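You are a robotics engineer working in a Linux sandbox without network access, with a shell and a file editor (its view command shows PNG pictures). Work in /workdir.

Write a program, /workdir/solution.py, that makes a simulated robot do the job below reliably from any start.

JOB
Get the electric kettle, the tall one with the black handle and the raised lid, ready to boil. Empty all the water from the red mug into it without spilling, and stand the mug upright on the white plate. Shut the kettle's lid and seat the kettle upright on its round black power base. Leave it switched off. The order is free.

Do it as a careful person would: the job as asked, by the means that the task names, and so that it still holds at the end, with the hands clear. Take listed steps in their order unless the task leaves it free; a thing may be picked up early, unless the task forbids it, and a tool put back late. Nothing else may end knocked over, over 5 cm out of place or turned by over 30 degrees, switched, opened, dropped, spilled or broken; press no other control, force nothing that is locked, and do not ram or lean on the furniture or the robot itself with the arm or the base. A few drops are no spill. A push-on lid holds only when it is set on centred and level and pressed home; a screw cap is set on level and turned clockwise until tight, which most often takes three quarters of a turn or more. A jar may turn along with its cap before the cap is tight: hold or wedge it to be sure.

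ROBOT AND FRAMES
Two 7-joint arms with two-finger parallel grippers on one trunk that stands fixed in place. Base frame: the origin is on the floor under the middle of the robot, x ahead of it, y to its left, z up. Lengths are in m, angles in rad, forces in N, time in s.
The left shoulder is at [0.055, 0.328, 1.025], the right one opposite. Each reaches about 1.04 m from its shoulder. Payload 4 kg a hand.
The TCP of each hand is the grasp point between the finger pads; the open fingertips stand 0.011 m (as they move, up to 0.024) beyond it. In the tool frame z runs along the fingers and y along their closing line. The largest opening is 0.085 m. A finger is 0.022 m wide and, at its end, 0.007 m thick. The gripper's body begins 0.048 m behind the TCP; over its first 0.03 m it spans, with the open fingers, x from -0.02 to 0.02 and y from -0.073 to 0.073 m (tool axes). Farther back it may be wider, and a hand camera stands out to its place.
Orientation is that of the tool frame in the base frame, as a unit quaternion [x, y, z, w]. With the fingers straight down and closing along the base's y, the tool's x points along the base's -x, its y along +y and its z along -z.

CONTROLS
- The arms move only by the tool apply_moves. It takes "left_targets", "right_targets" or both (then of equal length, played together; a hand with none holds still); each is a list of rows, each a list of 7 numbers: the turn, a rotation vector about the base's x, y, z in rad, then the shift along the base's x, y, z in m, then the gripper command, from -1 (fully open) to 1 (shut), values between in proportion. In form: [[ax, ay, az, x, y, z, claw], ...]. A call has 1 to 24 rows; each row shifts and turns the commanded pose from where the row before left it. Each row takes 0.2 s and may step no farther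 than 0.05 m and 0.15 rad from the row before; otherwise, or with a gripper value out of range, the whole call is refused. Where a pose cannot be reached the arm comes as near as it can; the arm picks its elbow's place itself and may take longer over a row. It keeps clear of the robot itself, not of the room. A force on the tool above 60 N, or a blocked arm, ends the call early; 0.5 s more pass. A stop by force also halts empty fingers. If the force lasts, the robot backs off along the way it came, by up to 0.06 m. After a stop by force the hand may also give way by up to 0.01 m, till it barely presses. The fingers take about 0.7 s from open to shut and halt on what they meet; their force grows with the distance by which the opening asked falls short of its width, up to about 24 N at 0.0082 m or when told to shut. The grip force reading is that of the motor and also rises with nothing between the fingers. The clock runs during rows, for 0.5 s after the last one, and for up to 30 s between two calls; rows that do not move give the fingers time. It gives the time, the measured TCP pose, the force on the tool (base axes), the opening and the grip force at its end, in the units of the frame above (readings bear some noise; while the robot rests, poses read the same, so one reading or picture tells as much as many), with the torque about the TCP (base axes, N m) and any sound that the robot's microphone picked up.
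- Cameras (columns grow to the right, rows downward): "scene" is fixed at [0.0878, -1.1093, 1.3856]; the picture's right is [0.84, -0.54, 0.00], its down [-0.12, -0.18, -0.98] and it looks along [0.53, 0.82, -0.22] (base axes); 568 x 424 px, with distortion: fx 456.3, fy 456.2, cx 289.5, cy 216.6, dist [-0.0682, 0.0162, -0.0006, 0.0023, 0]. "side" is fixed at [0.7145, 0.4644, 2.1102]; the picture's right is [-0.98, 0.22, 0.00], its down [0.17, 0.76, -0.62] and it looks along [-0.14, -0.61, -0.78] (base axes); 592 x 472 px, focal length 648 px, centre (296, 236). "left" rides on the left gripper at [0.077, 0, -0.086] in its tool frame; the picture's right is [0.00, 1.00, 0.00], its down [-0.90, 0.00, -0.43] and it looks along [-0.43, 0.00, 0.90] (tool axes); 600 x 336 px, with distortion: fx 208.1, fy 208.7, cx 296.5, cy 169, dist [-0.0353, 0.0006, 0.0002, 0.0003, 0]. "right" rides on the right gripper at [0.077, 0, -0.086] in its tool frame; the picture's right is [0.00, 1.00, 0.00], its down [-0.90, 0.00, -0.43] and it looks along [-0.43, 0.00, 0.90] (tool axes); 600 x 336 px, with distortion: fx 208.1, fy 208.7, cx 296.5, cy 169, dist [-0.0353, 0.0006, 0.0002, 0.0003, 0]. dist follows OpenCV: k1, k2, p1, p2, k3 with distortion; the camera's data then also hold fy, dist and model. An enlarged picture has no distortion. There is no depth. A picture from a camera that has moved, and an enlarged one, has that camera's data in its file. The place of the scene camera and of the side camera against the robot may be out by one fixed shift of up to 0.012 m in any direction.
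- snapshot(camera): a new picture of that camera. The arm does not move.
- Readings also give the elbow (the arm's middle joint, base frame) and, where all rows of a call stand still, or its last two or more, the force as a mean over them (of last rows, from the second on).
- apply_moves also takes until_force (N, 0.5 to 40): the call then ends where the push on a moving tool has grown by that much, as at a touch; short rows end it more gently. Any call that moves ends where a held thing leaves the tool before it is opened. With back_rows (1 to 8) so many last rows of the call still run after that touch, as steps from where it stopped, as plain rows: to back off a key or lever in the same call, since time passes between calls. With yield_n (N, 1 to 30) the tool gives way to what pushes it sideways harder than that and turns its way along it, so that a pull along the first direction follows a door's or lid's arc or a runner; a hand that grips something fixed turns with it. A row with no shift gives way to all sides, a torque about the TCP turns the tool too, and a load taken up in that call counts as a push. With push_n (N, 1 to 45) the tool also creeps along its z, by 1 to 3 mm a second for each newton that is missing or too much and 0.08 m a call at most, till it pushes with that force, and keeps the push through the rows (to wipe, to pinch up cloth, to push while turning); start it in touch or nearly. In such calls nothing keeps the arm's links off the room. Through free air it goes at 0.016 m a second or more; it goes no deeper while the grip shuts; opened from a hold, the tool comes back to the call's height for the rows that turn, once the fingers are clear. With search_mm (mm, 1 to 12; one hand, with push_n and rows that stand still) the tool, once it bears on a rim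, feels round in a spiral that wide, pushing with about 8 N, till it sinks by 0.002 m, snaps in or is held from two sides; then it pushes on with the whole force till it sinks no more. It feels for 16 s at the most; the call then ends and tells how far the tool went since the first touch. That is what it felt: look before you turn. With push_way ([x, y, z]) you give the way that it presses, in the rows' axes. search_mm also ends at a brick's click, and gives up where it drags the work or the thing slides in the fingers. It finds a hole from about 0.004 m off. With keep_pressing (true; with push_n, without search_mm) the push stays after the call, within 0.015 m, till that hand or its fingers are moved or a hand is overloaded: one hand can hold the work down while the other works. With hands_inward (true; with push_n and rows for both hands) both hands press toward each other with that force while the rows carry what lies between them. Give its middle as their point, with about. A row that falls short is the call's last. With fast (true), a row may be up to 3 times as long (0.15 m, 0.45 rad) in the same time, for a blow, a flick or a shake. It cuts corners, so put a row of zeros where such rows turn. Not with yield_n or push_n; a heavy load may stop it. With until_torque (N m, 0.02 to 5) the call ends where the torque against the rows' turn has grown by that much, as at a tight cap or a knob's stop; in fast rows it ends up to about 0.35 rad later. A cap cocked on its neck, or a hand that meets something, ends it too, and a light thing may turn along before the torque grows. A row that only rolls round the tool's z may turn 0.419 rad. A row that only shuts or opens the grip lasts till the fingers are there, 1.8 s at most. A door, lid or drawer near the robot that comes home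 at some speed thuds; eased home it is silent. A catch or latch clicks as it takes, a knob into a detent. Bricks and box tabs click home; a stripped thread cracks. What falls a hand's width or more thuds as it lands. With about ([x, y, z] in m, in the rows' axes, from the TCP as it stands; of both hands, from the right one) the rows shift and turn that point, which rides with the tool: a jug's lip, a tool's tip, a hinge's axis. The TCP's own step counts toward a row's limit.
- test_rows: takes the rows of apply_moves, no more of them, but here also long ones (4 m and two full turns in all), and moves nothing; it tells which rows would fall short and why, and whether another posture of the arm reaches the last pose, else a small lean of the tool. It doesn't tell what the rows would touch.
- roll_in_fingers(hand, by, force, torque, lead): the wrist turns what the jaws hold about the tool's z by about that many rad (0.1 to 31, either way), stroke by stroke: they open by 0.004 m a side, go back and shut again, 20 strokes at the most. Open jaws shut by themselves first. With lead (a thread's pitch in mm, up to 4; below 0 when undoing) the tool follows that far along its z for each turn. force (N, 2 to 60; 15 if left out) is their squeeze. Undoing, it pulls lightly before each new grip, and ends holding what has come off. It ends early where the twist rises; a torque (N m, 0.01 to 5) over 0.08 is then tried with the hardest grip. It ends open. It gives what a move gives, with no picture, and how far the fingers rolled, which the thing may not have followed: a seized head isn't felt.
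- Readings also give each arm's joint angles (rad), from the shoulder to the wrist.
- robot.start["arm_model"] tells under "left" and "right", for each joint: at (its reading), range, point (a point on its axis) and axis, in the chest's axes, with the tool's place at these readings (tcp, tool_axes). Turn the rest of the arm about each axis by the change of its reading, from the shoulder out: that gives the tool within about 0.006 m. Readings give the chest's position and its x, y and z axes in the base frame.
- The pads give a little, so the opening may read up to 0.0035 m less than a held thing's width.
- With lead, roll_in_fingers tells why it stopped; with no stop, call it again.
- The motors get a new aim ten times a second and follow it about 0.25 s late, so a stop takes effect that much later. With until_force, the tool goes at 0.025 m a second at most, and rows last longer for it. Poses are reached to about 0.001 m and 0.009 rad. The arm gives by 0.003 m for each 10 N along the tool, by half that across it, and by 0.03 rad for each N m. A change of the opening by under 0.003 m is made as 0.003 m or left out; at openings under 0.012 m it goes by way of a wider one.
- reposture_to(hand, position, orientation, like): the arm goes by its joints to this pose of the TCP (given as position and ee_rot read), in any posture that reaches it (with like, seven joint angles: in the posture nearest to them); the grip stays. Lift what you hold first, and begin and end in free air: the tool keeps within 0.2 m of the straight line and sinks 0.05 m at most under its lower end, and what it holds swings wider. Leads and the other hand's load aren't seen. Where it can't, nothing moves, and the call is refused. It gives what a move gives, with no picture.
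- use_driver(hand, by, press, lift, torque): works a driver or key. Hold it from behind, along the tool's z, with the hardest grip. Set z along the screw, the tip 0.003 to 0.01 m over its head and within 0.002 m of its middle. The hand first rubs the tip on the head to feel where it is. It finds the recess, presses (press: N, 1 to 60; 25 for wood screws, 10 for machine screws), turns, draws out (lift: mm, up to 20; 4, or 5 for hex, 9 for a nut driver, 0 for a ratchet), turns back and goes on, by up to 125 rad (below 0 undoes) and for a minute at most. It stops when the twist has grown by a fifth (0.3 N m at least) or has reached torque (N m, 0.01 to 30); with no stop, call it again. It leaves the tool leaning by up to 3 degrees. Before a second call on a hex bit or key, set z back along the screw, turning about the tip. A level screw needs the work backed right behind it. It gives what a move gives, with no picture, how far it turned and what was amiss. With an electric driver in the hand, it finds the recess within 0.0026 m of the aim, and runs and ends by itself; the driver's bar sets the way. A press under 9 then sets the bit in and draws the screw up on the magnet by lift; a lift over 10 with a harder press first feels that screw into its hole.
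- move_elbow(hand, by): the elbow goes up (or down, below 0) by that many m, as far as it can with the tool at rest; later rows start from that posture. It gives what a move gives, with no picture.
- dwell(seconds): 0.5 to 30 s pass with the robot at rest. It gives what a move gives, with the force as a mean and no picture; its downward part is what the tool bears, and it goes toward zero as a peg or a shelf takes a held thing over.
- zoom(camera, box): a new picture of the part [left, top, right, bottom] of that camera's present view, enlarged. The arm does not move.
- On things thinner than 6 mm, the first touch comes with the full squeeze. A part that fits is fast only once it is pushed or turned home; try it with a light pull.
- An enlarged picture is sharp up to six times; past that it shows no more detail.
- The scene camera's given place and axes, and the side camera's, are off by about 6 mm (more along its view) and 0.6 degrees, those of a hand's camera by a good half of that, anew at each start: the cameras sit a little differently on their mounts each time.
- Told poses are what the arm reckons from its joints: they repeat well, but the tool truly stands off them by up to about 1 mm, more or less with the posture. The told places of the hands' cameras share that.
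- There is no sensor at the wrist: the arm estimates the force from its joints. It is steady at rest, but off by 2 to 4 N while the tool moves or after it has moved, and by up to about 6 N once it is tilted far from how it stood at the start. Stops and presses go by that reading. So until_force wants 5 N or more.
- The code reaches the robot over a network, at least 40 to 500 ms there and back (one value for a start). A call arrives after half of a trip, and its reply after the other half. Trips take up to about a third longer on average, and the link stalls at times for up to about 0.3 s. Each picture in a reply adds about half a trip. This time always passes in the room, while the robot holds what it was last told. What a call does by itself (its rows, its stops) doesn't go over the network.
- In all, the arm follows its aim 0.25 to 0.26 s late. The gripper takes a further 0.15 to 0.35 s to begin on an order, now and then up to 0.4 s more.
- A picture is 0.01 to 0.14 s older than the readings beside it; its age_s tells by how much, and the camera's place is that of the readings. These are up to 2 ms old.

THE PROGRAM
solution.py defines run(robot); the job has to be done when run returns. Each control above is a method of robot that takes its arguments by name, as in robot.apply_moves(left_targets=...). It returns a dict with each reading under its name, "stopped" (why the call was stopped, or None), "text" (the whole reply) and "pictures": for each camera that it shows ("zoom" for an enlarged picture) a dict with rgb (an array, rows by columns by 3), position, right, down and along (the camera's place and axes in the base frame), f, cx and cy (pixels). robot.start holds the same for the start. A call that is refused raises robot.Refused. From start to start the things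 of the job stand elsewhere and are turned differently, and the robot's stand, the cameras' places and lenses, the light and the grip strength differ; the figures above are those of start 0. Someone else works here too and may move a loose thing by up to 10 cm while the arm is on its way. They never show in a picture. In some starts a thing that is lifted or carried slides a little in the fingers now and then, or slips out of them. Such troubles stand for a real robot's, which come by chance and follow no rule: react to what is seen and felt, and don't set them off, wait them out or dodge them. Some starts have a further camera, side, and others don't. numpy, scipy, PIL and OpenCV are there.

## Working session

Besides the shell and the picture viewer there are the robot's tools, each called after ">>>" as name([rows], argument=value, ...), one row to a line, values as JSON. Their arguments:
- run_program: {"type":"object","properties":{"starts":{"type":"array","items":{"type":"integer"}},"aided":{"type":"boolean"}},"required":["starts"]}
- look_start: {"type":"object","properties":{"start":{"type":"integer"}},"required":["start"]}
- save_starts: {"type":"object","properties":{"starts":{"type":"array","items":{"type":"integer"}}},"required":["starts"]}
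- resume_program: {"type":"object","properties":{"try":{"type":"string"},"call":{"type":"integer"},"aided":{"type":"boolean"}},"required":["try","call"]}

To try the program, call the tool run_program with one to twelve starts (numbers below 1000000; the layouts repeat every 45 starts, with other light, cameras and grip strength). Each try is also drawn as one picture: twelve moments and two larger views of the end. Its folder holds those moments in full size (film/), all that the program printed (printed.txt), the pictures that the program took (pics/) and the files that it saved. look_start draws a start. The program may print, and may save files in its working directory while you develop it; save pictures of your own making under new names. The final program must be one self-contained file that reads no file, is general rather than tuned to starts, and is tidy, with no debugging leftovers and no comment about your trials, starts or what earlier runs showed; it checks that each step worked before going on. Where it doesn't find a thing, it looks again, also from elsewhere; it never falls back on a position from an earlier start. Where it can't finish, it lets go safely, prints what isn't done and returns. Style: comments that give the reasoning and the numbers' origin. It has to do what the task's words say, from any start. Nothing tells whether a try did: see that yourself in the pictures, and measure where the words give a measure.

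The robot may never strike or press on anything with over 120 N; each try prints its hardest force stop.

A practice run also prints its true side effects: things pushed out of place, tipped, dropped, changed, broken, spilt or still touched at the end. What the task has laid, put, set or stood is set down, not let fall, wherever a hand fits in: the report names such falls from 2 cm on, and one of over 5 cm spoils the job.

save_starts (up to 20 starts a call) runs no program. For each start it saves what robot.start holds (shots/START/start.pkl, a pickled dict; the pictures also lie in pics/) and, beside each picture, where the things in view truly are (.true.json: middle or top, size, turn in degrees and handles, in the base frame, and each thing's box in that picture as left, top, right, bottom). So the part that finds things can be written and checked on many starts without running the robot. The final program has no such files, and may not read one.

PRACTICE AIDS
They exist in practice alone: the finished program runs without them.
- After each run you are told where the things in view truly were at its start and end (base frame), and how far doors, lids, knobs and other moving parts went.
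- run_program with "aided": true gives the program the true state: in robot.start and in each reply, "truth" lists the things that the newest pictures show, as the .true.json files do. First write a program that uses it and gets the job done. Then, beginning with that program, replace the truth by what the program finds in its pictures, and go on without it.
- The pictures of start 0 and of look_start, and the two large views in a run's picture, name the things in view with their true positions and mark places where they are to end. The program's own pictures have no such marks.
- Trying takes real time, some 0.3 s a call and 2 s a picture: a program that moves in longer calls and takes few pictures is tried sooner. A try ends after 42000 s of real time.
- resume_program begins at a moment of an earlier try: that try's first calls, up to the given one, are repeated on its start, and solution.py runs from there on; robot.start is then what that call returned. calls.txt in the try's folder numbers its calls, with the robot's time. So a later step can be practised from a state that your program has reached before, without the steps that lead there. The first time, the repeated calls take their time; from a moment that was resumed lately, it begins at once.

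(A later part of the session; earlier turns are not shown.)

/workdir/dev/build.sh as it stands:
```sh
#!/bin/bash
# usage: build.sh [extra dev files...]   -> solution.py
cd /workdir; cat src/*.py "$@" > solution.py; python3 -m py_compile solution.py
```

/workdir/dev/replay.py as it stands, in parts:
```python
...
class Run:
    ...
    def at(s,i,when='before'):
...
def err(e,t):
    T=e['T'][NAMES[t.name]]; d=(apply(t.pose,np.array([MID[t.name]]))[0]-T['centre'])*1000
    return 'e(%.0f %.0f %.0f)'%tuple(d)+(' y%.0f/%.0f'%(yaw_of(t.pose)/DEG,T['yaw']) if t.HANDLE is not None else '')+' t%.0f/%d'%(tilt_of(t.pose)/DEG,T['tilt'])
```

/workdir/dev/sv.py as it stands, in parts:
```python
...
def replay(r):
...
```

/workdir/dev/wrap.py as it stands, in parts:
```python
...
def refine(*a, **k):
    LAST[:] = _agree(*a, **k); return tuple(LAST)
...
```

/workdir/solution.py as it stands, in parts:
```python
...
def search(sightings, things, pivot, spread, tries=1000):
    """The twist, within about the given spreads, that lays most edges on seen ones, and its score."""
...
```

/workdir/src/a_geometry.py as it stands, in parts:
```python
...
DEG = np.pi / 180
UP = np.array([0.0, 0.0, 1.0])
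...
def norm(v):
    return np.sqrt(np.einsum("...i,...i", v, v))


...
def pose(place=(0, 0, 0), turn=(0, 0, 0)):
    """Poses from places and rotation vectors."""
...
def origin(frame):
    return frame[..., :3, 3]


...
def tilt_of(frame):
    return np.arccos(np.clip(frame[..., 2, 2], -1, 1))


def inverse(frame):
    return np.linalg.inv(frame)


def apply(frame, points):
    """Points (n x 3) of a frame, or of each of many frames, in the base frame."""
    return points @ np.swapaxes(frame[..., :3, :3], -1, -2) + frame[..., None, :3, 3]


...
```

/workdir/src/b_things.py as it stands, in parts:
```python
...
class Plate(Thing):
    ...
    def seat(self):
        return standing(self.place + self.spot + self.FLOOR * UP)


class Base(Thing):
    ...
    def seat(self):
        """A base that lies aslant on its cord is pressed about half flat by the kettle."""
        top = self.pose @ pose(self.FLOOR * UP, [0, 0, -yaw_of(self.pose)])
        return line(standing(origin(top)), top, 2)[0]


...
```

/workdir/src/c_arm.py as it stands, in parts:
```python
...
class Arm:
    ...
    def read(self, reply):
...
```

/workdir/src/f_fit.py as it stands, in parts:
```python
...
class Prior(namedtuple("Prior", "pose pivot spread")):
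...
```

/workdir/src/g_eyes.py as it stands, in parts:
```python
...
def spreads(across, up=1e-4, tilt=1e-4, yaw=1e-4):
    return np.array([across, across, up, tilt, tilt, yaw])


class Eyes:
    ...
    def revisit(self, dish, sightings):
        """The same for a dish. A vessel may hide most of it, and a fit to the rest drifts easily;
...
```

View /workdir/v/a.png

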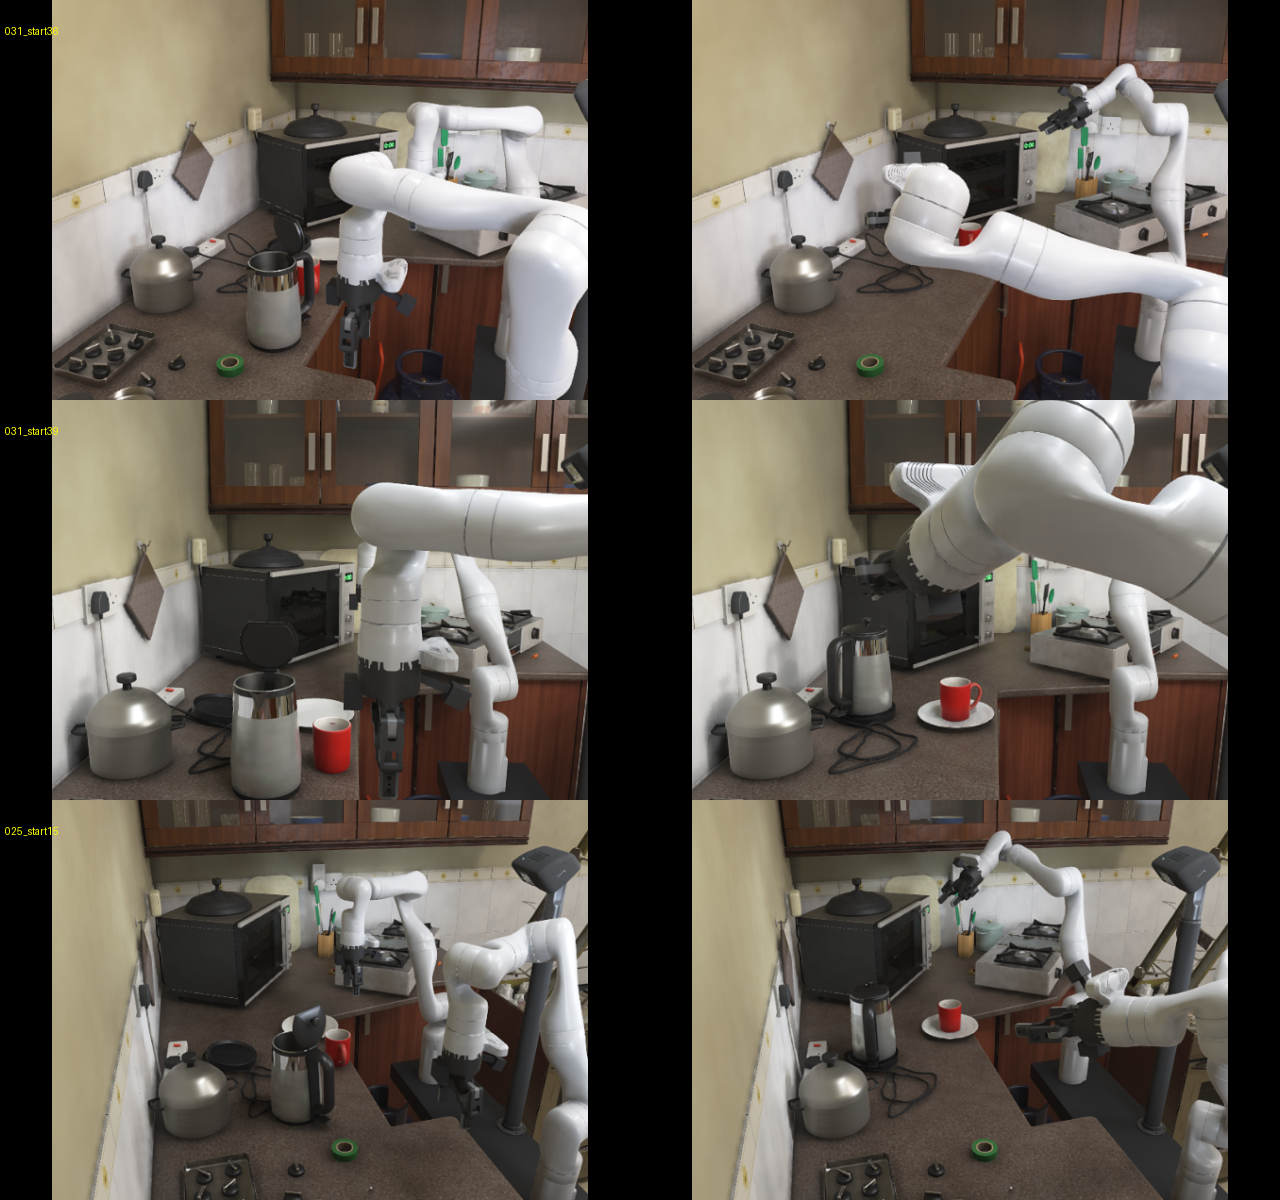

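```bash
cd /workdir && cat v/reg.py | head -60; ls v/*.py dev/*.py; sed -n '/seat_kettle/,$p' runs/031_start39/out.txt | cut -c1-200 | sed -n 1,75p
```

```text
import sys; sys.path.insert(0,'/workdir/dev')
exec(open('/workdir/dev/replay.py').read())
for name in sys.argv[1:]:
    R=Run(name); worst=0; n=0; diff=0
    for i,e in enumerate(R.LOG):
        if e['what'] in('look','lid_raised') and e['last']-e['first']<4 and i%3==0 or e['what']=='lid_raised':
            e,V=R.at(i)
            if e['what']=='lid_raised': out=R.E.lid_raised(); diff+=out!=e['out']; continue
            t=R.by[e['thing']]; out=R.E.look(t); d=norm(t.place-origin(e['after']['things'][t.name])); worst=max(worst,d); n+=1; diff+=out!=e['out']
    print(name,n,'worst %.4f'%worst,'diff',diff)
dev/acc.py
dev/aid.py
dev/aid_eyes.py
dev/data.py
dev/det.py
dev/e1.py
dev/e2.py
dev/e3.py
dev/e4.py
dev/e5.py
dev/e6.py
dev/e7.py
dev/e8.py
dev/fing.py
dev/g1.py
dev/g2.py
dev/g3.py
dev/g4.py
dev/g5.py
dev/held.py
dev/lay.py
dev/lib0.py
dev/mkresume.py
dev/mock.py
dev/mont.py
dev/pdbg.py
dev/pm.py
dev/ptest.py
dev/ptest2.py
dev/quick.py
dev/replay.py
dev/resume.py
dev/shape.py
dev/show.py
dev/sub.py
dev/survey_only.py
dev/sv.py
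dev/sv2.py
dev/tab.py
dev/util.py
dev/wrap.py
dev/x1.py
v/bm.py
v/bs.py
v/bt.py
v/cord.py
v/dist.py
v/dl.py
v/dry.py
v/e1.py
v/e2.py
v/e3.py
v/e4.py
v/e5.py
v/e6.py
v/e7.py
v/ed1.py
v/ed2.py
v/ex.py
v/fork.py
v/kg.py
v/kh.py
v/kh2.py
v/kp.py
v/l14.py
v/l2.py
v/l3.py
v/l38.py
v/l38b.py
v/l39.py
v/l39b.py
v/lid2.py
v/lids.py
v/lids2.py
v/m28.py
v/m30.py
v/m37.py
v/m37b.py
v/m37c.py
v/m37d.py
v/m37e.py
v/m39.py
v/mast.py
v/mast2.py
v/mg.py
v/mugs.py
v/pourpics.py
v/q13.py
v/q13b.py
v/q15.py
v/q15b.py
v/q8.py
v/r37.py
v/rc.py
v/red.py
v/reg.py
v/rv.py
v/s8.py
v/sing.py
v/t1.py
v/t2.py
v/t3.py
v/t36.py
v/t37.py
v/tb.py
v/tl.py
v/torque.py
v/tq.py
v/tq2.py
v/tq3.py
v/why.py
v/why2.py
v/why3.py
v/why4.py
  418 [376/271] seat_kettle
  418 [376/271] stands_on kettle power base 
  418 [380/275]    look kettle ok a0.69/1515 e(-1 -1 -0) y59/59 t0/0  0.5s #69
  418 [384/279]    look power base ok a0.66/645 e(-2 -2 0) t9/10  0.3s #70
  418 [384/279]    on seat [-0.177  0.33  -0.014] tilt 4.6 False
  418 [387/282]    look mug ok a0.74/338 e(-2 -2 -1) y-151/-151 t0/0  0.7s #71
  418 [391/286]    look kettle ok a0.69/1518 e(-1 -1 -0) y59/59 t0/0  1.7s #72
  418 [395/290]    look plate ok a0.96/284 e(-1 -1 0) t0/0  0.2s #73
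  418 [399/294]    look power base ok a0.66/645 e(-2 -2 0) t9/10  0.2s #74
  418 [399/294] swivel kettle 
  418 [399/294] begin 
  418 [399/294]    plan left cost 0.9 az -35 pitch 40
  442 [408/298]    look mug ok a0.62/443 e(-1 -1 -0) y-151/-151 t0/0  0.3s #75
  442 [412/302]    look kettle ok a0.66/1393 e(-1 -1 0) y59/59 t0/0  0.5s #76
  445 [417/306]    look kettle ok a0.63/1291 e(-0 -0 0) y59/59 t0/0  1.6s #77
  449 [422/310]    look kettle ok a0.63/1161 e(-1 -0 0) y59/59 t0/0  0.5s #78
  456 [425/310] release left  F [ 2.  1. -3.] gap 0.026
  458 [430/314]    look kettle ok a0.66/1151 e(-0 -1 0) y82/82 t0/0  1.6s #79
  461 [431/314]    exit 0.4 [-0.073  0.018  0.027]
  463 [437/318]    look kettle ok a0.65/1602 e(-0 -1 -0) y82/82 t0/0  2.0s #80
  468 [442/322]    look kettle ok a0.67/1546 e(-0 -1 -0) y82/82 t0/0  0.5s #81
  468 [442/322] begin 
  468 [442/322]    plan right cost 0.8 az -12 pitch 8
  484 [449/324]    look mug ok a0.75/220 e(-2 -2 -1) y-151/-151 t0/0  0.2s #82
  484 [453/328]    look kettle ok a0.70/1435 e(-0 -2 -0) y82/82 t0/0  0.5s #83
  488 [458/332]    look kettle ok a0.72/1464 e(-0 -2 -0) y82/82 t0/0  1.7s #84
  492 [463/336]    look kettle ok a0.71/1374 e(-0 -2 -0) y82/82 t0/0  0.4s #85
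  497 [465/336] lift right F [-1.  1.  2.] gap 0.038
  500 [470/340]    look kettle ok a0.70/1110 e(0 -2 -0) y75/75 t1/1  HELD gap0.0388 F[ -2.  -2. -17.] tq0.91 z0.034 0.6s #86
  500 [470/340] convey right  power base F [ -2.  -2. -17.] gap 0.0388
  500 [470/340]    go_on 0.4
  503 [476/344]    look kettle ok a0.70/1078 e(-0 -1 -0) y76/76 t1/1  HELD gap0.0392 F[ -2.  -1. -17.] tq0.91 z0.050 0.6s #87
  503 [479/347]    look power base ok a0.65/463 e(-2 -2 0) t9/10  0.2s #88
  508 [484/351]    look kettle ok a0.71/967 e(-0 -1 1) y67/67 t2/2  HELD gap0.0392 F[ -4.  -1. -16.] tq0.86 z0.052 0.5s #89
  508 [486/353]    look power base ok a0.63/216 e(-2 -2 0) t9/10  0.2s #90
  513 [491/357]    look kettle ok a0.71/818 e(-1 -1 0) y58/58 t4/4  HELD gap0.0392 F[ -3.  -1. -15.] tq0.92 z0.051 0.5s #91
  513 [494/360]    look power base ok a0.54/310 e(-2 -2 0) t9/10  0.2s #92
  513 [494/360]    end pose: tilt 5 yaw 60 [-0.003 -0.     0.016] q [ 0.6  0.7  0.3  1.5 -1.2 -1.   1.1]
  513 [494/360] set_down right  F [ -3.  -1. -15.] gap 0.0392
  516 [499/364]    look kettle ok a0.72/847 e(-2 -2 0) y57/57 t4/4  HELD gap0.0392 F[ -3.  -2. -16.] tq0.93 z0.038 0.4s #93
  522 [501/364] release right  F [-1.  0. -3.] gap 0.038
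  524 [506/368]    look kettle ok a0.70/895 e(-1 -1 -0) y56/56 t4/4  1.4s #94
  528 [507/368]    exit 0.0 [-0.063  0.049  0.004]
  531 [513/372]    look kettle ok a0.67/1150 e(-2 -1 0) y56/56 t4/4  1.9s #95
  535 [514/372] stands_on kettle power base 
  535 [518/376]    look kettle ok a0.70/1209 e(-2 -1 -0) y56/56 t4/4  0.5s #96
  535 [521/379]    look power base ok a0.49/244 e(-2 5 -4) t9/5  0.3s #97
  535 [521/379]    on seat [-0.006 -0.009  0.005] tilt 4.4 False
  535 [521/379] RETRY the kettle does not stand well on the power base [-2. -2.  1.] 0.0552
  535 [521/379] seat_kettle
  535 [521/379] stands_on kettle power base 
  535 [525/383]    look kettle ok a0.70/1213 e(-2 -1 -0) y56/56 t4/4  0.7s #98
  535 [528/386]    look power base ok a0.49/259 e(-2 5 -4) t9/5  0.4s #99
  535 [528/386]    on seat [-0.006 -0.009  0.005] tilt 4.4 False
  535 [531/389]    look mug ok a0.73/325 e(-2 -2 -1) y-151/-151 t0/0  1.1s #100
  535 [535/393]    look kettle ok a0.70/1213 e(-2 -1 -0) y56/56 t4/4  2.4s #101
  535 [538/396]    look plate ok a0.98/312 e(-1 -1 0) t0/0  0.2s #102
  535 [541/399]    look power base ok a0.47/261 e(-2 5 -4) t9/5  0.4s #103
  535 [541/399] begin 
  535 [541/399]    plan right cost 0.6 az -38 pitch 6
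  546 [548/402]    look mug ok a0.73/337 e(-2 -2 -1) y-151/-151 t0/0  0.2s #104
  546 [552/406]    look kettle ok a0.70/1220 e(-2 -1 -0) y56/56 t4/4  0.5s #105
  550 [557/410]    look kettle ok a0.68/1091 e(-2 -1 0) y56/56 t4/4  1.8s #106
  554 [562/414]    look kettle ok a0.70/954 e(-2 -1 0) y56/56 t4/4  0.4s #107
  559 [564/414] lift right F [-1.  0. -0.] gap 0.038
  562 [569/418]    look kettle ok a0.71/843 e(-2 -2 0) y46/46 t3/3  HELD gap0.0384 F[ -1.  -2. -16.] tq0.93 z0.052 0.4s #108
  562 [569/418] convey right  power base F [ -1.  -2. -16.] gap 0.0384
  562 [569/418]    go_on 0.4
  564 [575/422]    look kettle ok a0.72/841 e(-2 -2 -0) y48/49 t3/3  HELD gap0.0384 F[ -2.  -3. -16.] tq0.93 z0.051 0.4s #109
  564 [578/425]    look power base ok a0.52/295 e(-4 6 2) t5/5  0.3s #110
  568 [583/429]    look kettle ok a0.70/791 e(-2 -2 -0) y61/61 t4/4  HELD gap0.0384 F[  0.  -2. -15.] tq0.91 z0.052 0.4s #111
  568 [586/432]    look power base ok a0.52/343 e(-4 6 2) t5/5  0.2s #112
  568 [586/432] RETRY the kettle has slid in the fingers [  0.  -2. -15.] 0.0384
  568 [586/432] seat_kettle
  568 [586/432] convey right  power base F [  0.  -2. -15.] gap 0.0384
```

```bash
cd /workdir && cat dev/replay.py; cat v/rv.py; grep -h -B1 "on seat" runs/02[6-9]*/out.txt runs/03*/out.txt | grep -A1 "look power base" | grep -v "^--" | paste - - | awk '{print}' | sed 's/  */ /g' | grep -v "\[ *-\?0\.[1-9]\| -\?0\.[1-9][0-9]* " | cut -c1-170 | awk 'NR%2==1' | head -90
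```

```text
import sys,pickle,time,glob,os,json
os.environ.setdefault('OMP_NUM_THREADS','1')
exec(compile(''.join(open(f).read() for f in sorted(glob.glob('/workdir/src/*.py'))),'/workdir/solution.py','exec'))
from PIL import Image
np.set_printoptions(precision=3,suppress=True,linewidth=170)
class O: pass
class Run:
    def __init__(s,name):
        s.d=d=f'/workdir/runs/{name}'; s.LOG,s.VIEWS=pickle.load(open(d+'/log.pkl','rb'))
        s.files=[f for f in sorted(glob.glob(d+'/pics/*.png'),key=lambda f:int(os.path.basename(f).split('_')[0])) if '/000_' not in f]
        n=int(name.split('start')[1]); rb=O(); rb.start=pickle.load(open('/workdir/shots/%d/start.pkl'%(n%45),'rb'))
        rb.start['pictures']={os.path.basename(f)[4:-4]:s.picture(f) for f in glob.glob(d+'/pics/000_*.png')}
        s.arms=[Arm(rb,'right'),Arm(rb,'left')]; s.things=[Mug(),Kettle(),Plate(),Base()]; s.E=Eyes(rb,s.arms,s.things); s.cams={c.name:c for c in s.E.cameras}; s.by={t.name:t for t in s.things}
    def picture(s,f):
        p=json.load(open(f[:-4]+'.json')); p['rgb']=np.array(Image.open(f).convert('RGB')); return p
    def view(s,k):
        c,b=s.VIEWS[k]; return View(s.cams[c],s.picture(s.files[k-1]),b)
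    def at(s,i,when='before'):
        e=s.LOG[i]; st=e[when]
        for t in s.things: t.pose=st['things'][t.name]
        s.things[1].lid=st['lid']
        for n,x in st['errors'].items(): s.cams[n].error=x
        for a in s.arms:
            a.pose,a.angles,a.gap,ld,a.hold=st['arms'][a.side]; a.load=s.by.get(ld)
        V=[s.view(k) for k in range(e['first'],e['last']+1)]
        s.E.close_ups=lambda t,cs,m:[(v,t) for v in V]
        return e,V
    def draw(s,V,things,out='/workdir/v/a.png',cols=3):
        ims=[]
        for v in V:
            im=v.rgb.astype(np.uint8)[...,::-1].copy()
            for t in things:
                P=visible_edges(t,s.things,origin(v.pose),v.blockers)[0]
                for p in v.project(P): cv2.circle(im,tuple(int(x) for x in p),1,(0,255,0),-1)
            c=np.zeros((480,600,3),np.uint8); c[:im.shape[0],:im.shape[1]]=im[:480,:600]; ims.append(c)
        while len(ims)%cols: ims.append(0*ims[0])
        cv2.imwrite(out,np.vstack([np.hstack(ims[i:i+cols]) for i in range(0,len(ims),cols)]))
NAMES = {'mug': 'mug', 'kettle': 'electric kettle', 'plate': 'side plate', 'power base': 'kettle base'}
MID = {'mug': [.0182, 0, .0475], 'kettle': [.032, 0, .111], 'plate': [0, 0, .01], 'power base': [0, 0, .0115]}
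def err(e,t):
    T=e['T'][NAMES[t.name]]; d=(apply(t.pose,np.array([MID[t.name]]))[0]-T['centre'])*1000
    return 'e(%.0f %.0f %.0f)'%tuple(d)+(' y%.0f/%.0f'%(yaw_of(t.pose)/DEG,T['yaw']) if t.HANDLE is not None else '')+' t%.0f/%d'%(tilt_of(t.pose)/DEG,T['tilt'])
exec(open('/workdir/dev/replay.py').read())
for n in sys.argv[1:]:
    r=Run(n); cur={}; out={'plate':[],'power base':[]}
    for i,e in enumerate(r.LOG):
        if e['thing'] not in out: continue
        if e['what']=='identify': cur[e['thing']]=e['after']['things'][e['thing']]; continue
        if e['last']-e['first']>3 or e['last']<e['first']: continue
        e,V=r.at(i); t=r.by[e['thing']]; t.pose=b=cur[t.name]; sh=r.E.revisit(t,[(v,t) for v in V]); cur[t.name]=t.pose
        s='%s%.2f %s'%('' if t.pose is b else 'MOVED ',sh,err(e,t))
        if t.pose is not b or sh<.5 or not out[t.name] or s[5:]!=out[t.name][-1].split(':')[1].replace('MOVED ','')[5:]: out[t.name].append('%d:%s'%(i,s))
    for k,v in out.items(): print(n,k,' | '.join(v))
 550 [431/323] look power base ok a0.54/267 e(-0 -1 -1) t4/6 0.2s #83	 550 [431/323] on seat [-0.001 -0.002 0. ] tilt 3.6 True
 471 [514/394] look power base ok a0.44/296 e(0 -0 -3) t6/4 0.3s #101	 471 [514/394] on seat [-0.004 0.003 0.003] tilt 2.2 True
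 382 [429/320] look power base ok a0.62/240 e(4 -1 -3) t1/2 0.3s #82	 382 [429/320] on seat [-0.004 -0. 0.003] tilt 1.6 True
 612 [463/349] look power base ok a0.62/326 e(-1 2 1) t1/180 0.3s #89	 612 [463/349] on seat [ 0.001 -0.003 0.011] tilt 4.9 False
 722 [563/426] look power base ok a0.62/324 e(-1 2 1) t1/180 0.3s #111	 722 [563/426] on seat [ 0.001 -0.005 0.011] tilt 4.7 False
 826 [665/505] look power base ok a0.62/314 e(-1 2 1) t1/180 0.4s #133	 826 [665/505] on seat [ 0.001 -0.003 0.011] tilt 4.6 False
 937 [766/583] look power base ok a0.60/315 e(-1 2 1) t1/180 0.4s #155	 937 [766/583] on seat [-0.001 -0.003 0.011] tilt 4.8 False
 1048 [868/662] look power base ok a0.61/310 e(-1 2 1) t1/180 0.3s #177	 1048 [868/662] on seat [ 0.001 -0.002 0.012] tilt 1.9 True
 423 [456/347] look power base ok a0.49/351 e(-3 2 0) t5/4 0.4s #89	 423 [456/347] on seat [-0.001 -0.002 -0. ] tilt 2.2 True
 324 [355/280] look power base ok a0.65/221 e(-1 4 -3) t6/0 0.2s #71	 324 [355/280] on seat [-0.003 -0.003 0.003] tilt 2.8 True
 345 [374/278] look power base ok a0.69/281 e(-2 -0 0) t0/0 0.3s #76	 345 [374/278] on seat [-0.032 0.004 0.006] tilt 4.8 False
 421 [446/332] look power base ok a0.67/381 e(-1 -2 1) t2/0 0.3s #84	 421 [446/332] on seat [ 0.003 0.003 -0. ] tilt 1.1 True
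 340 [420/319] look power base ok a0.58/280 e(-2 -1 0) t1/0 0.5s #82	 340 [420/319] on seat [0.006 0.015 0.003] tilt 3.6 False
 478 [324/231] look power base ok a0.60/299 e(2 2 -0) t0/0 0.3s #80	 478 [324/231] on seat [-0. 0.001 0.001] tilt 0.0 True
 370 [401/312] look power base ok a0.47/415 e(0 -3 -2) t5/4 0.3s #80	 370 [401/312] on seat [-0.003 0.005 0.002] tilt 1.6 True
 535 [528/386] look power base ok a0.49/259 e(-2 5 -4) t9/5 0.4s #99	 535 [528/386] on seat [-0.006 -0.009 0.005] tilt 4.4 False
 614 [659/488] look power base ok a0.49/351 e(-3 -6 -6) t4/0 0.3s #127	 614 [659/488] on seat [-0.002 0.008 0.007] tilt 2.0 True
```

```bash
cd /workdir && cat > v/seat.py <<'E'
exec(open('/workdir/dev/replay.py').read())
for d in sorted(glob.glob('runs/02[4-9]*')+glob.glob('runs/03*')):
    n=os.path.basename(d)
    if not os.path.exists(d+'/log.pkl') or n.startswith('029'): continue
    try: r=Run(n)
    except Exception as x: print(n,'skip',x); continue
    prev=None
    for i,e in enumerate(r.LOG):
        if e['thing']!='power base' or e['what']!='look' or not 0<=e['last']-e['first']<=3: continue
        st=e['before']; K,B=st['things']['kettle'],st['things']['power base']
        if any(a[3] for a in st['arms'].values()) or norm(origin(K)-origin(B))>0.05: continue
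        if prev is not None and norm(origin(K)-prev[0])<0.002 and i-prev[1]<12: continue
        prev=origin(K),i
        e,V=r.at(i); t=r.by['power base']; k=r.by['kettle']; k.lifted=True; S=[(v,t) for v in V]; before=t.pose
        kept=refine(S,r.things,{t:Prior(t.pose,t.place,spreads(1e-4))},reaches=(0.001,))[0]
        t.pose=k.pose@pose(-Base.FLOOR*UP)
        seated=refine(S,r.things,{t:Prior(t.pose,t.place,spreads(0.0015,0.001,0.01))},reaches=(0.002,0.001))[0]; es=err(e,t)
        t.pose=before; sh=r.E.revisit(t,S); on=inverse(t.seat())@k.pose
        T=e['T']['kettle base']; tr=apply(inverse(k.pose),np.array([T['centre']]))[0]*1000
        print('%-15s %3d true base in kettle(%3.0f %3.0f %3.0f) kt%.0f bt%d | kept %.2f seated %.2f %s | now %.2f %s miss %.0f tilt %.1f'%(n,i,*tr,tilt_of(k.pose)/DEG,T['tilt'],kept,seated,es,sh,err(e,t),1000*norm(origin(on)[:2]),tilt_of(on)/DEG),flush=True)
E
time python v/seat.py 2>&1 | tee v/seat.txt
```

```text
024_start1       96 true base in kettle(  7  -5  -6) kt4 bt5 | kept 0.50 seated 0.28 e(1 -9 -0) t4/5 | now 0.58 e(-2 -1 -0) t5/5 miss 9 tilt 1.6
024_start2      107 true base in kettle(  2  -5  -5) kt0 bt0 | kept 0.50 seated 0.51 e(-4 1 1) t0/0 | now 0.58 e(5 -5 -1) t2/0 miss 12 tilt 0.9
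025_start14      73 true base in kettle( -7  -4  -4) kt0 bt0 | kept 0.62 seated 0.59 e(-4 4 -0) t0/0 | now 0.70 e(-3 2 -1) t0/0 miss 5 tilt 0.2
025_start15      72 true base in kettle( -5 -10  -7) kt4 bt5 | kept 0.28 seated 0.33 e(-11 -1 2) t3/5 | now 0.48 e(-0 -1 -2) t6/5 miss 10 tilt 2.8
025_start15      99 true base in kettle( 17   1  -7) kt2 bt2 | kept 0.27 seated 0.20 e(-1 -16 3) t2/2 | now 0.49 e(0 0 1) t3/2 miss 17 tilt 2.5
025_start15     120 true base in kettle(  3  -3  -4) kt0 bt0 | kept 0.35 seated 0.43 e(-3 -3 -1) t0/0 | now 0.52 e(0 -2 -4) t1/0 miss 4 tilt 0.6
025_start18      77 true base in kettle(  9 -17  -7) kt4 bt0 | kept 0.27 seated 0.19 e(-11 -16 4) t4/0 | now 0.59 e(2 -0 -0) t1/0 miss 20 tilt 3.3
025_start18      98 true base in kettle( 13  -3  -8) kt3 bt0 | kept 0.68 seated 0.26 e(4 -12 4) t3/0 | now 0.76 e(2 -0 1) t1/0 miss 12 tilt 2.1
025_start18     119 true base in kettle( 17   1  -7) kt3 bt0 | kept 0.60 seated 0.19 e(12 -12 3) t3/0 | now 0.68 e(2 -0 -0) t1/0 miss 15 tilt 3.2
025_start18     140 true base in kettle(  6  14  -7) kt3 bt0 | kept 0.58 seated 0.31 e(14 5 3) t3/0 | now 0.66 e(1 -0 -0) t1/0 miss 14 tilt 3.2
025_start18     161 true base in kettle(  4   6  -4) kt0 bt0 | kept 0.64 seated 0.36 e(8 1 -1) t0/0 | now 0.72 e(3 -2 -2) t1/0 miss 5 tilt 0.4
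025_start19      72 true base in kettle( -2   3  -5) kt0 bt0 | kept 0.56 seated 0.55 e(-1 2 0) t0/0 | now 0.64 e(-0 1 0) t0/0 miss 3 tilt 0.1
025_start25      66 true base in kettle(  1   1  -5) kt0 bt0 | kept 0.61 seated 0.61 e(-1 0 -0) t0/0 | now 0.69 e(-1 -0 -1) t1/0 miss 2 tilt 0.2
025_start26      72 true base in kettle( -1   1  -5) kt0 bt0 | kept 0.66 seated 0.65 e(-0 0 1) t0/0 | now 0.74 e(1 -1 0) t1/0 miss 3 tilt 0.1
025_start36      72 true base in kettle( 15 -14  -7) kt1 bt4 | kept 0.24 seated 0.24 e(19 6 3) t1/4 | now 0.66 e(-2 -1 -1) t6/4 miss 22 tilt 2.4
025_start39      90 true base in kettle( -4   6  -5) kt5 bt5 | kept 0.40 seated 0.34 e(-7 2 1) t5/5 | now 0.50 e(-3 1 1) t4/5 miss 5 tilt 2.8
025_start41      78 true base in kettle(  2  -4  -6) kt0 bt0 | kept 0.69 seated 0.67 e(-1 -1 0) t1/0 | now 0.77 e(-1 -0 1) t0/0 miss 4 tilt 0.2
025_start7       88 true base in kettle(  6  -3 -11) kt6 bt174 | kept 0.40 seated 0.25 e(-2 -6 6) t6/174 | now 0.50 e(0 -0 -1) t7/174 miss 7 tilt 2.2
025_start8       85 true base in kettle( -3   2  -4) kt0 bt0 | kept 0.50 seated 0.45 e(-1 0 -1) t0/0 | now 0.58 e(1 -1 -0) t0/0 miss 5 tilt 0.3
026_start1       83 true base in kettle(  4   0  -4) kt6 bt6 | kept 0.30 seated 0.43 e(0 -2 -1) t6/6 | now 0.54 e(-0 -1 -1) t4/6 miss 2 tilt 3.6
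026_start15     101 true base in kettle( -4  -1  -5) kt4 bt4 | kept 0.33 seated 0.38 e(-2 3 0) t4/4 | now 0.44 e(0 -0 -3) t6/4 miss 5 tilt 2.2
026_start18      82 true base in kettle(  1  -1  -5) kt2 bt2 | kept 0.39 seated 0.57 e(2 -0 -0) t2/2 | now 0.62 e(4 -1 -3) t1/2 miss 4 tilt 1.6
026_start23      89 true base in kettle(  0  -2 -17) kt5 bt180 | kept 0.25 seated 0.49 e(-0 -1 13) t5/180 | now 0.62 e(-1 2 1) t1/180 miss 3 tilt 4.9
026_start23     111 true base in kettle(  1  -3 -17) kt4 bt180 | kept 0.62 seated 0.45 e(0 -3 13) t4/180 | now 0.70 e(-1 2 1) t1/180 miss 5 tilt 4.7
026_start23     133 true base in kettle( -1  -2 -17) kt4 bt180 | kept 0.63 seated 0.52 e(0 -1 13) t5/180 | now 0.71 e(-1 2 1) t1/180 miss 3 tilt 4.6
026_start23     155 true base in kettle( -2  -3 -17) kt5 bt180 | kept 0.63 seated 0.51 e(-0 -1 13) t5/180 | now 0.71 e(-1 2 1) t1/180 miss 3 tilt 4.8
026_start23     177 true base in kettle( -0  -0 -18) kt2 bt180 | kept 0.62 seated 0.55 e(0 -1 15) t2/180 | now 0.70 e(-1 2 1) t1/180 miss 2 tilt 1.9
026_start30      83 true base in kettle(  1   6  -6) kt0 bt0 | kept 0.59 seated 0.65 e(-3 3 2) t0/0 | now 0.68 e(-1 -1 -0) t1/0 miss 6 tilt 0.1
026_start31      83 true base in kettle(  1   4  -6) kt0 bt0 | kept 0.61 seated 0.58 e(-4 2 2) t0/0 | now 0.69 e(-3 2 4) t1/0 miss 1 tilt 0.5
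026_start37     115 true base in kettle( -4  -1  -5) kt0 bt0 | kept 0.53 seated 0.49 e(-1 1 1) t0/0 | now 0.61 e(-0 0 1) t0/0 miss 4 tilt 0.2
026_start39      89 true base in kettle( -3   3  -5) kt4 bt4 | kept 0.37 seated 0.47 e(-4 -1 -1) t4/4 | now 0.49 e(-3 2 0) t5/4 miss 3 tilt 2.2
026_start42      73 true base in kettle(  0  -3  -5) kt0 bt0 | kept 0.62 seated 0.62 e(-2 0 1) t0/0 | now 0.70 e(-1 1 1) t0/0 miss 1 tilt 0.1
026_start44      83 true base in kettle( -2  -6  -6) kt0 bt0 | kept 0.42 seated 0.49 e(-5 -1 2) t0/0 | now 0.50 e(-3 -1 2) t1/0 miss 3 tilt 0.5
026_start9       83 true base in kettle(  0   1  -5) kt0 bt0 | kept 0.57 seated 0.57 e(0 1 1) t0/0 | now 0.65 e(1 1 0) t1/0 miss 0 tilt 0.3
027_start453     75 true base in kettle( -4  -4  -6) kt0 bt0 | kept 0.61 seated 0.63 e(-5 1 1) t0/0 | now 0.69 e(-4 0 1) t0/0 miss 1 tilt 0.2
027_start501     83 true base in kettle( -2  -2  -4) kt0 bt0 | kept 0.64 seated 0.63 e(-3 -0 0) t0/0 | now 0.72 e(-3 -1 1) t0/0 miss 3 tilt 0.3
027_start551     76 true base in kettle(  1  -1  -6) kt0 bt0 | kept 0.59 seated 0.61 e(-0 -1 1) t0/0 | now 0.67 e(-0 -0 1) t0/0 miss 1 tilt 0.1
027_start601     82 true base in kettle( -0  -2  -5) kt0 bt0 | kept 0.56 seated 0.57 e(-1 -1 0) t0/0 | now 0.64 e(0 -1 1) t1/0 miss 2 tilt 0.4
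027_start647     71 true base in kettle( -2  -4  -4) kt0 bt0 | kept 0.54 seated 0.64 e(-3 1 0) t1/0 | now 0.65 e(-1 4 -3) t6/0 miss 4 tilt 2.8
027_start697     75 true base in kettle(  2   1  -5) kt0 bt0 | kept 0.58 seated 0.56 e(2 -0 1) t0/0 | now 0.66 e(3 -1 1) t1/0 miss 1 tilt 0.4
027_start744     82 true base in kettle( -3  -2  -5) kt0 bt0 | kept 0.61 seated 0.61 e(0 2 0) t0/0 | now 0.69 e(0 1 0) t0/0 miss 3 tilt 0.1
027_start794     69 true base in kettle(  0   6  -5) kt0 bt0 | kept 0.67 seated 0.68 e(-3 2 -0) t0/0 | now 0.75 e(-3 1 -0) t0/0 miss 3 tilt 0.1
027_start842     99 true base in kettle( -4  -3  -4) kt0 bt0 | kept 0.56 seated 0.50 e(-2 1 -1) t0/0 | now 0.64 e(-1 0 1) t0/0 miss 4 tilt 0.5
027_start888     83 true base in kettle( -1  -3  -5) kt0 bt0 | kept 0.60 seated 0.59 e(-1 1 1) t0/0 | now 0.68 e(-1 -0 0) t0/0 miss 2 tilt 0.2
027_start935     75 true base in kettle( -1  -3  -4) kt0 bt0 | kept 0.62 seated 0.62 e(-3 1 0) t0/0 | now 0.70 e(-2 -0 0) t1/0 miss 2 tilt 0.3
027_start985     76 true base in kettle(-17  30  -8) kt5 bt0 | kept 0.69 seated 0.29 e(-33 3 7) t5/0 | now 0.77 e(-2 -0 0) t0/0 miss 32 tilt 4.8
027_start985     98 true base in kettle( -1   2  -5) kt0 bt0 | kept 0.70 seated 0.70 e(-2 0 1) t0/0 | now 0.78 e(-2 -0 0) t0/0 miss 1 tilt 0.2
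028_start1080    94 true base in kettle(  1  -3  -5) kt0 bt0 | kept 0.68 seated 0.64 e(0 -1 1) t0/0 | now 0.76 e(2 -0 1) t0/0 miss 4 tilt 0.2
028_start1127    69 true base in kettle(  1  -3  -6) kt0 bt0 | kept 0.65 seated 0.67 e(-2 1 1) t0/0 | now 0.73 e(-2 -0 1) t1/0 miss 2 tilt 0.2
028_start1174    83 true base in kettle(  1   1  -6) kt0 bt0 | kept 0.75 seated 0.76 e(-0 0 1) t0/0 | now 0.83 e(-0 0 1) t1/0 miss 1 tilt 0.3
028_start1220    76 true base in kettle( -1  -4  -5) kt0 bt0 | kept 0.59 seated 0.61 e(-3 1 1) t0/0 | now 0.67 e(-1 -0 1) t1/0 miss 3 tilt 0.2
028_start1268    91 true base in kettle( -3   2  -5) kt0 bt0 | kept 0.61 seated 0.62 e(-2 -0 0) t0/0 | now 0.69 e(-1 -1 -0) t1/0 miss 4 tilt 0.2
028_start1315    83 true base in kettle(  1  -2  -5) kt0 bt0 | kept 0.56 seated 0.57 e(0 -1 -0) t0/0 | now 0.64 e(1 -0 1) t0/0 miss 3 tilt 0.2
028_start1371   117 true base in kettle( -3   1  -5) kt0 bt0 | kept 0.50 seated 0.51 e(1 3 1) t0/0 | now 0.58 e(2 2 -0) t0/0 miss 2 tilt 0.2
028_start1423    83 true base in kettle( -2  -1  -6) kt0 bt0 | kept 0.57 seated 0.56 e(-1 2 2) t0/0 | now 0.65 e(1 1 3) t2/0 miss 3 tilt 0.9
028_start1474    76 true base in kettle( -1  -1  -5) kt0 bt0 | kept 0.62 seated 0.62 e(-2 -0 0) t0/0 | now 0.70 e(-2 -1 1) t0/0 miss 1 tilt 0.3
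028_start1528    76 true base in kettle(  1  -1  -4) kt0 bt0 | kept 0.60 seated 0.61 e(2 0 -1) t0/0 | now 0.68 e(2 1 -1) t0/0 miss 4 tilt 0.2
030_start1371    89 true base in kettle(  1  -4  -3) kt0 bt0 | kept 0.58 seated 0.60 e(2 0 -2) t0/0 | now 0.66 e(1 2 -0) t0/0 miss 5 tilt 0.2
030_start14      79 true base in kettle( -6   1  -4) kt0 bt0 | kept 0.58 seated 0.45 e(-1 5 -0) t0/0 | now 0.66 e(-3 3 -1) t0/0 miss 5 tilt 0.2
030_start15      78 true base in kettle( -4   1  -4) kt4 bt5 | kept 0.43 seated 0.46 e(-0 3 -0) t4/5 | now 0.51 e(-0 1 6) t10/5 miss 4 tilt 0.9
030_start24      90 true base in kettle(  1  -0  -5) kt0 bt0 | kept 0.50 seated 0.48 e(-2 0 0) t0/0 | now 0.58 e(-3 -1 -1) t1/0 miss 3 tilt 0.1
030_start28      84 true base in kettle( -1   2  -5) kt0 bt0 | kept 0.51 seated 0.61 e(-1 -0 0) t0/0 | now 0.67 e(-1 -2 1) t2/0 miss 4 tilt 1.1
030_start34      82 true base in kettle(-14   6  -7) kt3 bt0 | kept 0.61 seated 0.25 e(4 14 4) t3/0 | now 0.69 e(-2 -1 0) t1/0 miss 16 tilt 3.6
030_start34     106 true base in kettle(  2  -3  -4) kt0 bt0 | kept 0.60 seated 0.60 e(-2 -1 -0) t0/0 | now 0.68 e(-2 -0 0) t0/0 miss 1 tilt 0.3
030_start36      83 true base in kettle( -3  -3  -5) kt0 bt0 | kept 0.68 seated 0.63 e(-0 -2 0) t0/0 | now 0.76 e(-1 -1 0) t1/0 miss 4 tilt 0.3
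030_start37     120 true base in kettle( -2   4  -5) kt0 bt0 | kept 0.57 seated 0.40 e(4 4 1) t0/0 | now 0.65 e(0 0 1) t0/0 miss 5 tilt 0.2
030_start4       84 true base in kettle(  1   2  -5) kt0 bt0 | kept 0.55 seated 0.46 e(-1 -0 0) t0/0 | now 0.63 e(-1 1 0) t1/0 miss 4 tilt 0.4
030_start5       85 true base in kettle( -4   2  -6) kt0 bt0 | kept 0.62 seated 0.49 e(-1 3 2) t0/0 | now 0.70 e(-1 0 1) t0/0 miss 5 tilt 0.3
030_start842     78 true base in kettle( -1   6  -5) kt0 bt0 | kept 0.59 seated 0.33 e(5 4 1) t0/0 | now 0.67 e(-0 -0 1) t1/0 miss 6 tilt 0.4
031_start1371    76 true base in kettle(  3   1  -4) kt0 bt0 | kept 0.58 seated 0.56 e(1 2 -0) t0/0 | now 0.66 e(2 2 -0) t0/0 miss 1 tilt 0.2
031_start14      76 true base in kettle( -8  -2  -4) kt0 bt0 | kept 0.58 seated 0.57 e(-4 5 0) t0/0 | now 0.66 e(-3 3 -0) t0/0 miss 4 tilt 0.1
031_start15      76 true base in kettle( -2  -3  -5) kt4 bt4 | kept 0.34 seated 0.44 e(-1 2 1) t4/4 | now 0.49 e(0 -3 -2) t5/4 miss 6 tilt 1.6
031_start24      83 true base in kettle(  1  -3  -5) kt1 bt0 | kept 0.55 seated 0.54 e(-3 -0 -0) t1/0 | now 0.63 e(-3 -1 -1) t1/0 miss 1 tilt 0.2
031_start30      87 true base in kettle(  1   3  -6) kt0 bt0 | kept 0.54 seated 0.61 e(-2 2 1) t0/0 | now 0.62 e(-2 3 1) t1/0 miss 1 tilt 0.4
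031_start34      76 true base in kettle( -2  -4  -4) kt0 bt0 | kept 0.59 seated 0.57 e(-3 1 -0) t1/0 | now 0.67 e(-2 1 0) t1/0 miss 2 tilt 0.5
031_start36      88 true base in kettle( -0   2  -6) kt0 bt0 | kept 0.71 seated 0.70 e(-2 0 1) t0/0 | now 0.79 e(-2 0 2) t1/0 miss 1 tilt 0.2
031_start37      93 true base in kettle( -1   0  -5) kt0 bt0 | kept 0.52 seated 0.53 e(-0 0 1) t0/0 | now 0.60 e(0 0 1) t1/0 miss 1 tilt 0.4
031_start39      97 true base in kettle(  8  -4  -5) kt4 bt5 | kept 0.34 seated 0.35 e(-7 -4 -0) t4/5 | now 0.49 e(-2 5 -4) t9/5 miss 11 tilt 4.4
031_start39     123 true base in kettle(  1  -4  -5) kt0 bt0 | kept 0.25 seated 0.46 e(-3 1 0) t1/0 | now 0.48 e(-3 -6 -6) t4/0 miss 8 tilt 1.9
031_start4       91 true base in kettle( -0  -2  -5) kt0 bt0 | kept 0.60 seated 0.61 e(-1 1 0) t0/0 | now 0.68 e(-1 1 1) t0/0 miss 0 tilt 0.2
031_start8       83 true base in kettle(  1   0  -5) kt0 bt0 | kept 0.53 seated 0.51 e(1 -1 1) t0/0 | now 0.61 e(1 -2 0) t1/0 miss 2 tilt 0.0
031_start842     76 true base in kettle( -4   1  -5) kt0 bt0 | kept 0.57 seated 0.53 e(-1 1 0) t0/0 | now 0.65 e(-0 -0 1) t1/0 miss 4 tilt 0.5
real	0m26.811s
user	0m25.802s
sys	0m0.460s
```

```bash
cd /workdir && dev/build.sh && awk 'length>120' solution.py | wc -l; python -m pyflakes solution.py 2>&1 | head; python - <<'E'
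import ast,re,collections
s=open('/workdir/solution.py').read(); t=ast.parse(s)
words=collections.Counter(re.findall(r'[A-Za-z_]\w*',s))
names=set()
for n in ast.walk(t):
    if isinstance(n,(ast.FunctionDef,ast.ClassDef)): names.add(n.name)
    if isinstance(n,ast.Name) and isinstance(n.ctx,ast.Store): names.add(n.id)
    if isinstance(n,ast.Attribute) and isinstance(n.ctx,ast.Store): names.add(n.attr)
    if isinstance(n,ast.arg): names.add(n.arg)
print('once',[n for n in names if words[n]<2])
print([l for l in s.splitlines() if re.search(r'truth|open\(|pickle|print\(|trial|earlier|\brun 0|layout',l)])
import random
r=random.SystemRandom(); l=[r.randrange(2000,1000000) for _ in range(12)]; print(l,[x%45 for x in l])
E
md5sum solution.py; wc solution.py
```

```text
0
python3.13: No module named pyflakes
once []
['        slack = 1.5 if thing in self.placed else 1  # so that noise does not undo an earlier verdict', '        print("Done: mug emptied and on the plate, lid shut, kettle on its base.")', '        print(f"Not done: {\', \'.join(step.__name__.replace(\'_\', \' \') for step in open_steps)} ({reason}).")']
[797364, 434468, 406364, 966361, 922736, 517760, 712286, 288582, 252884, 922592, 217039, 202020] [9, 38, 14, 31, 11, 35, 26, 42, 29, 2, 4, 15]
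2445c16dc937e3c39e9d3f509ca9417a  solution.py
  2048  12894 104962 solution.py
```

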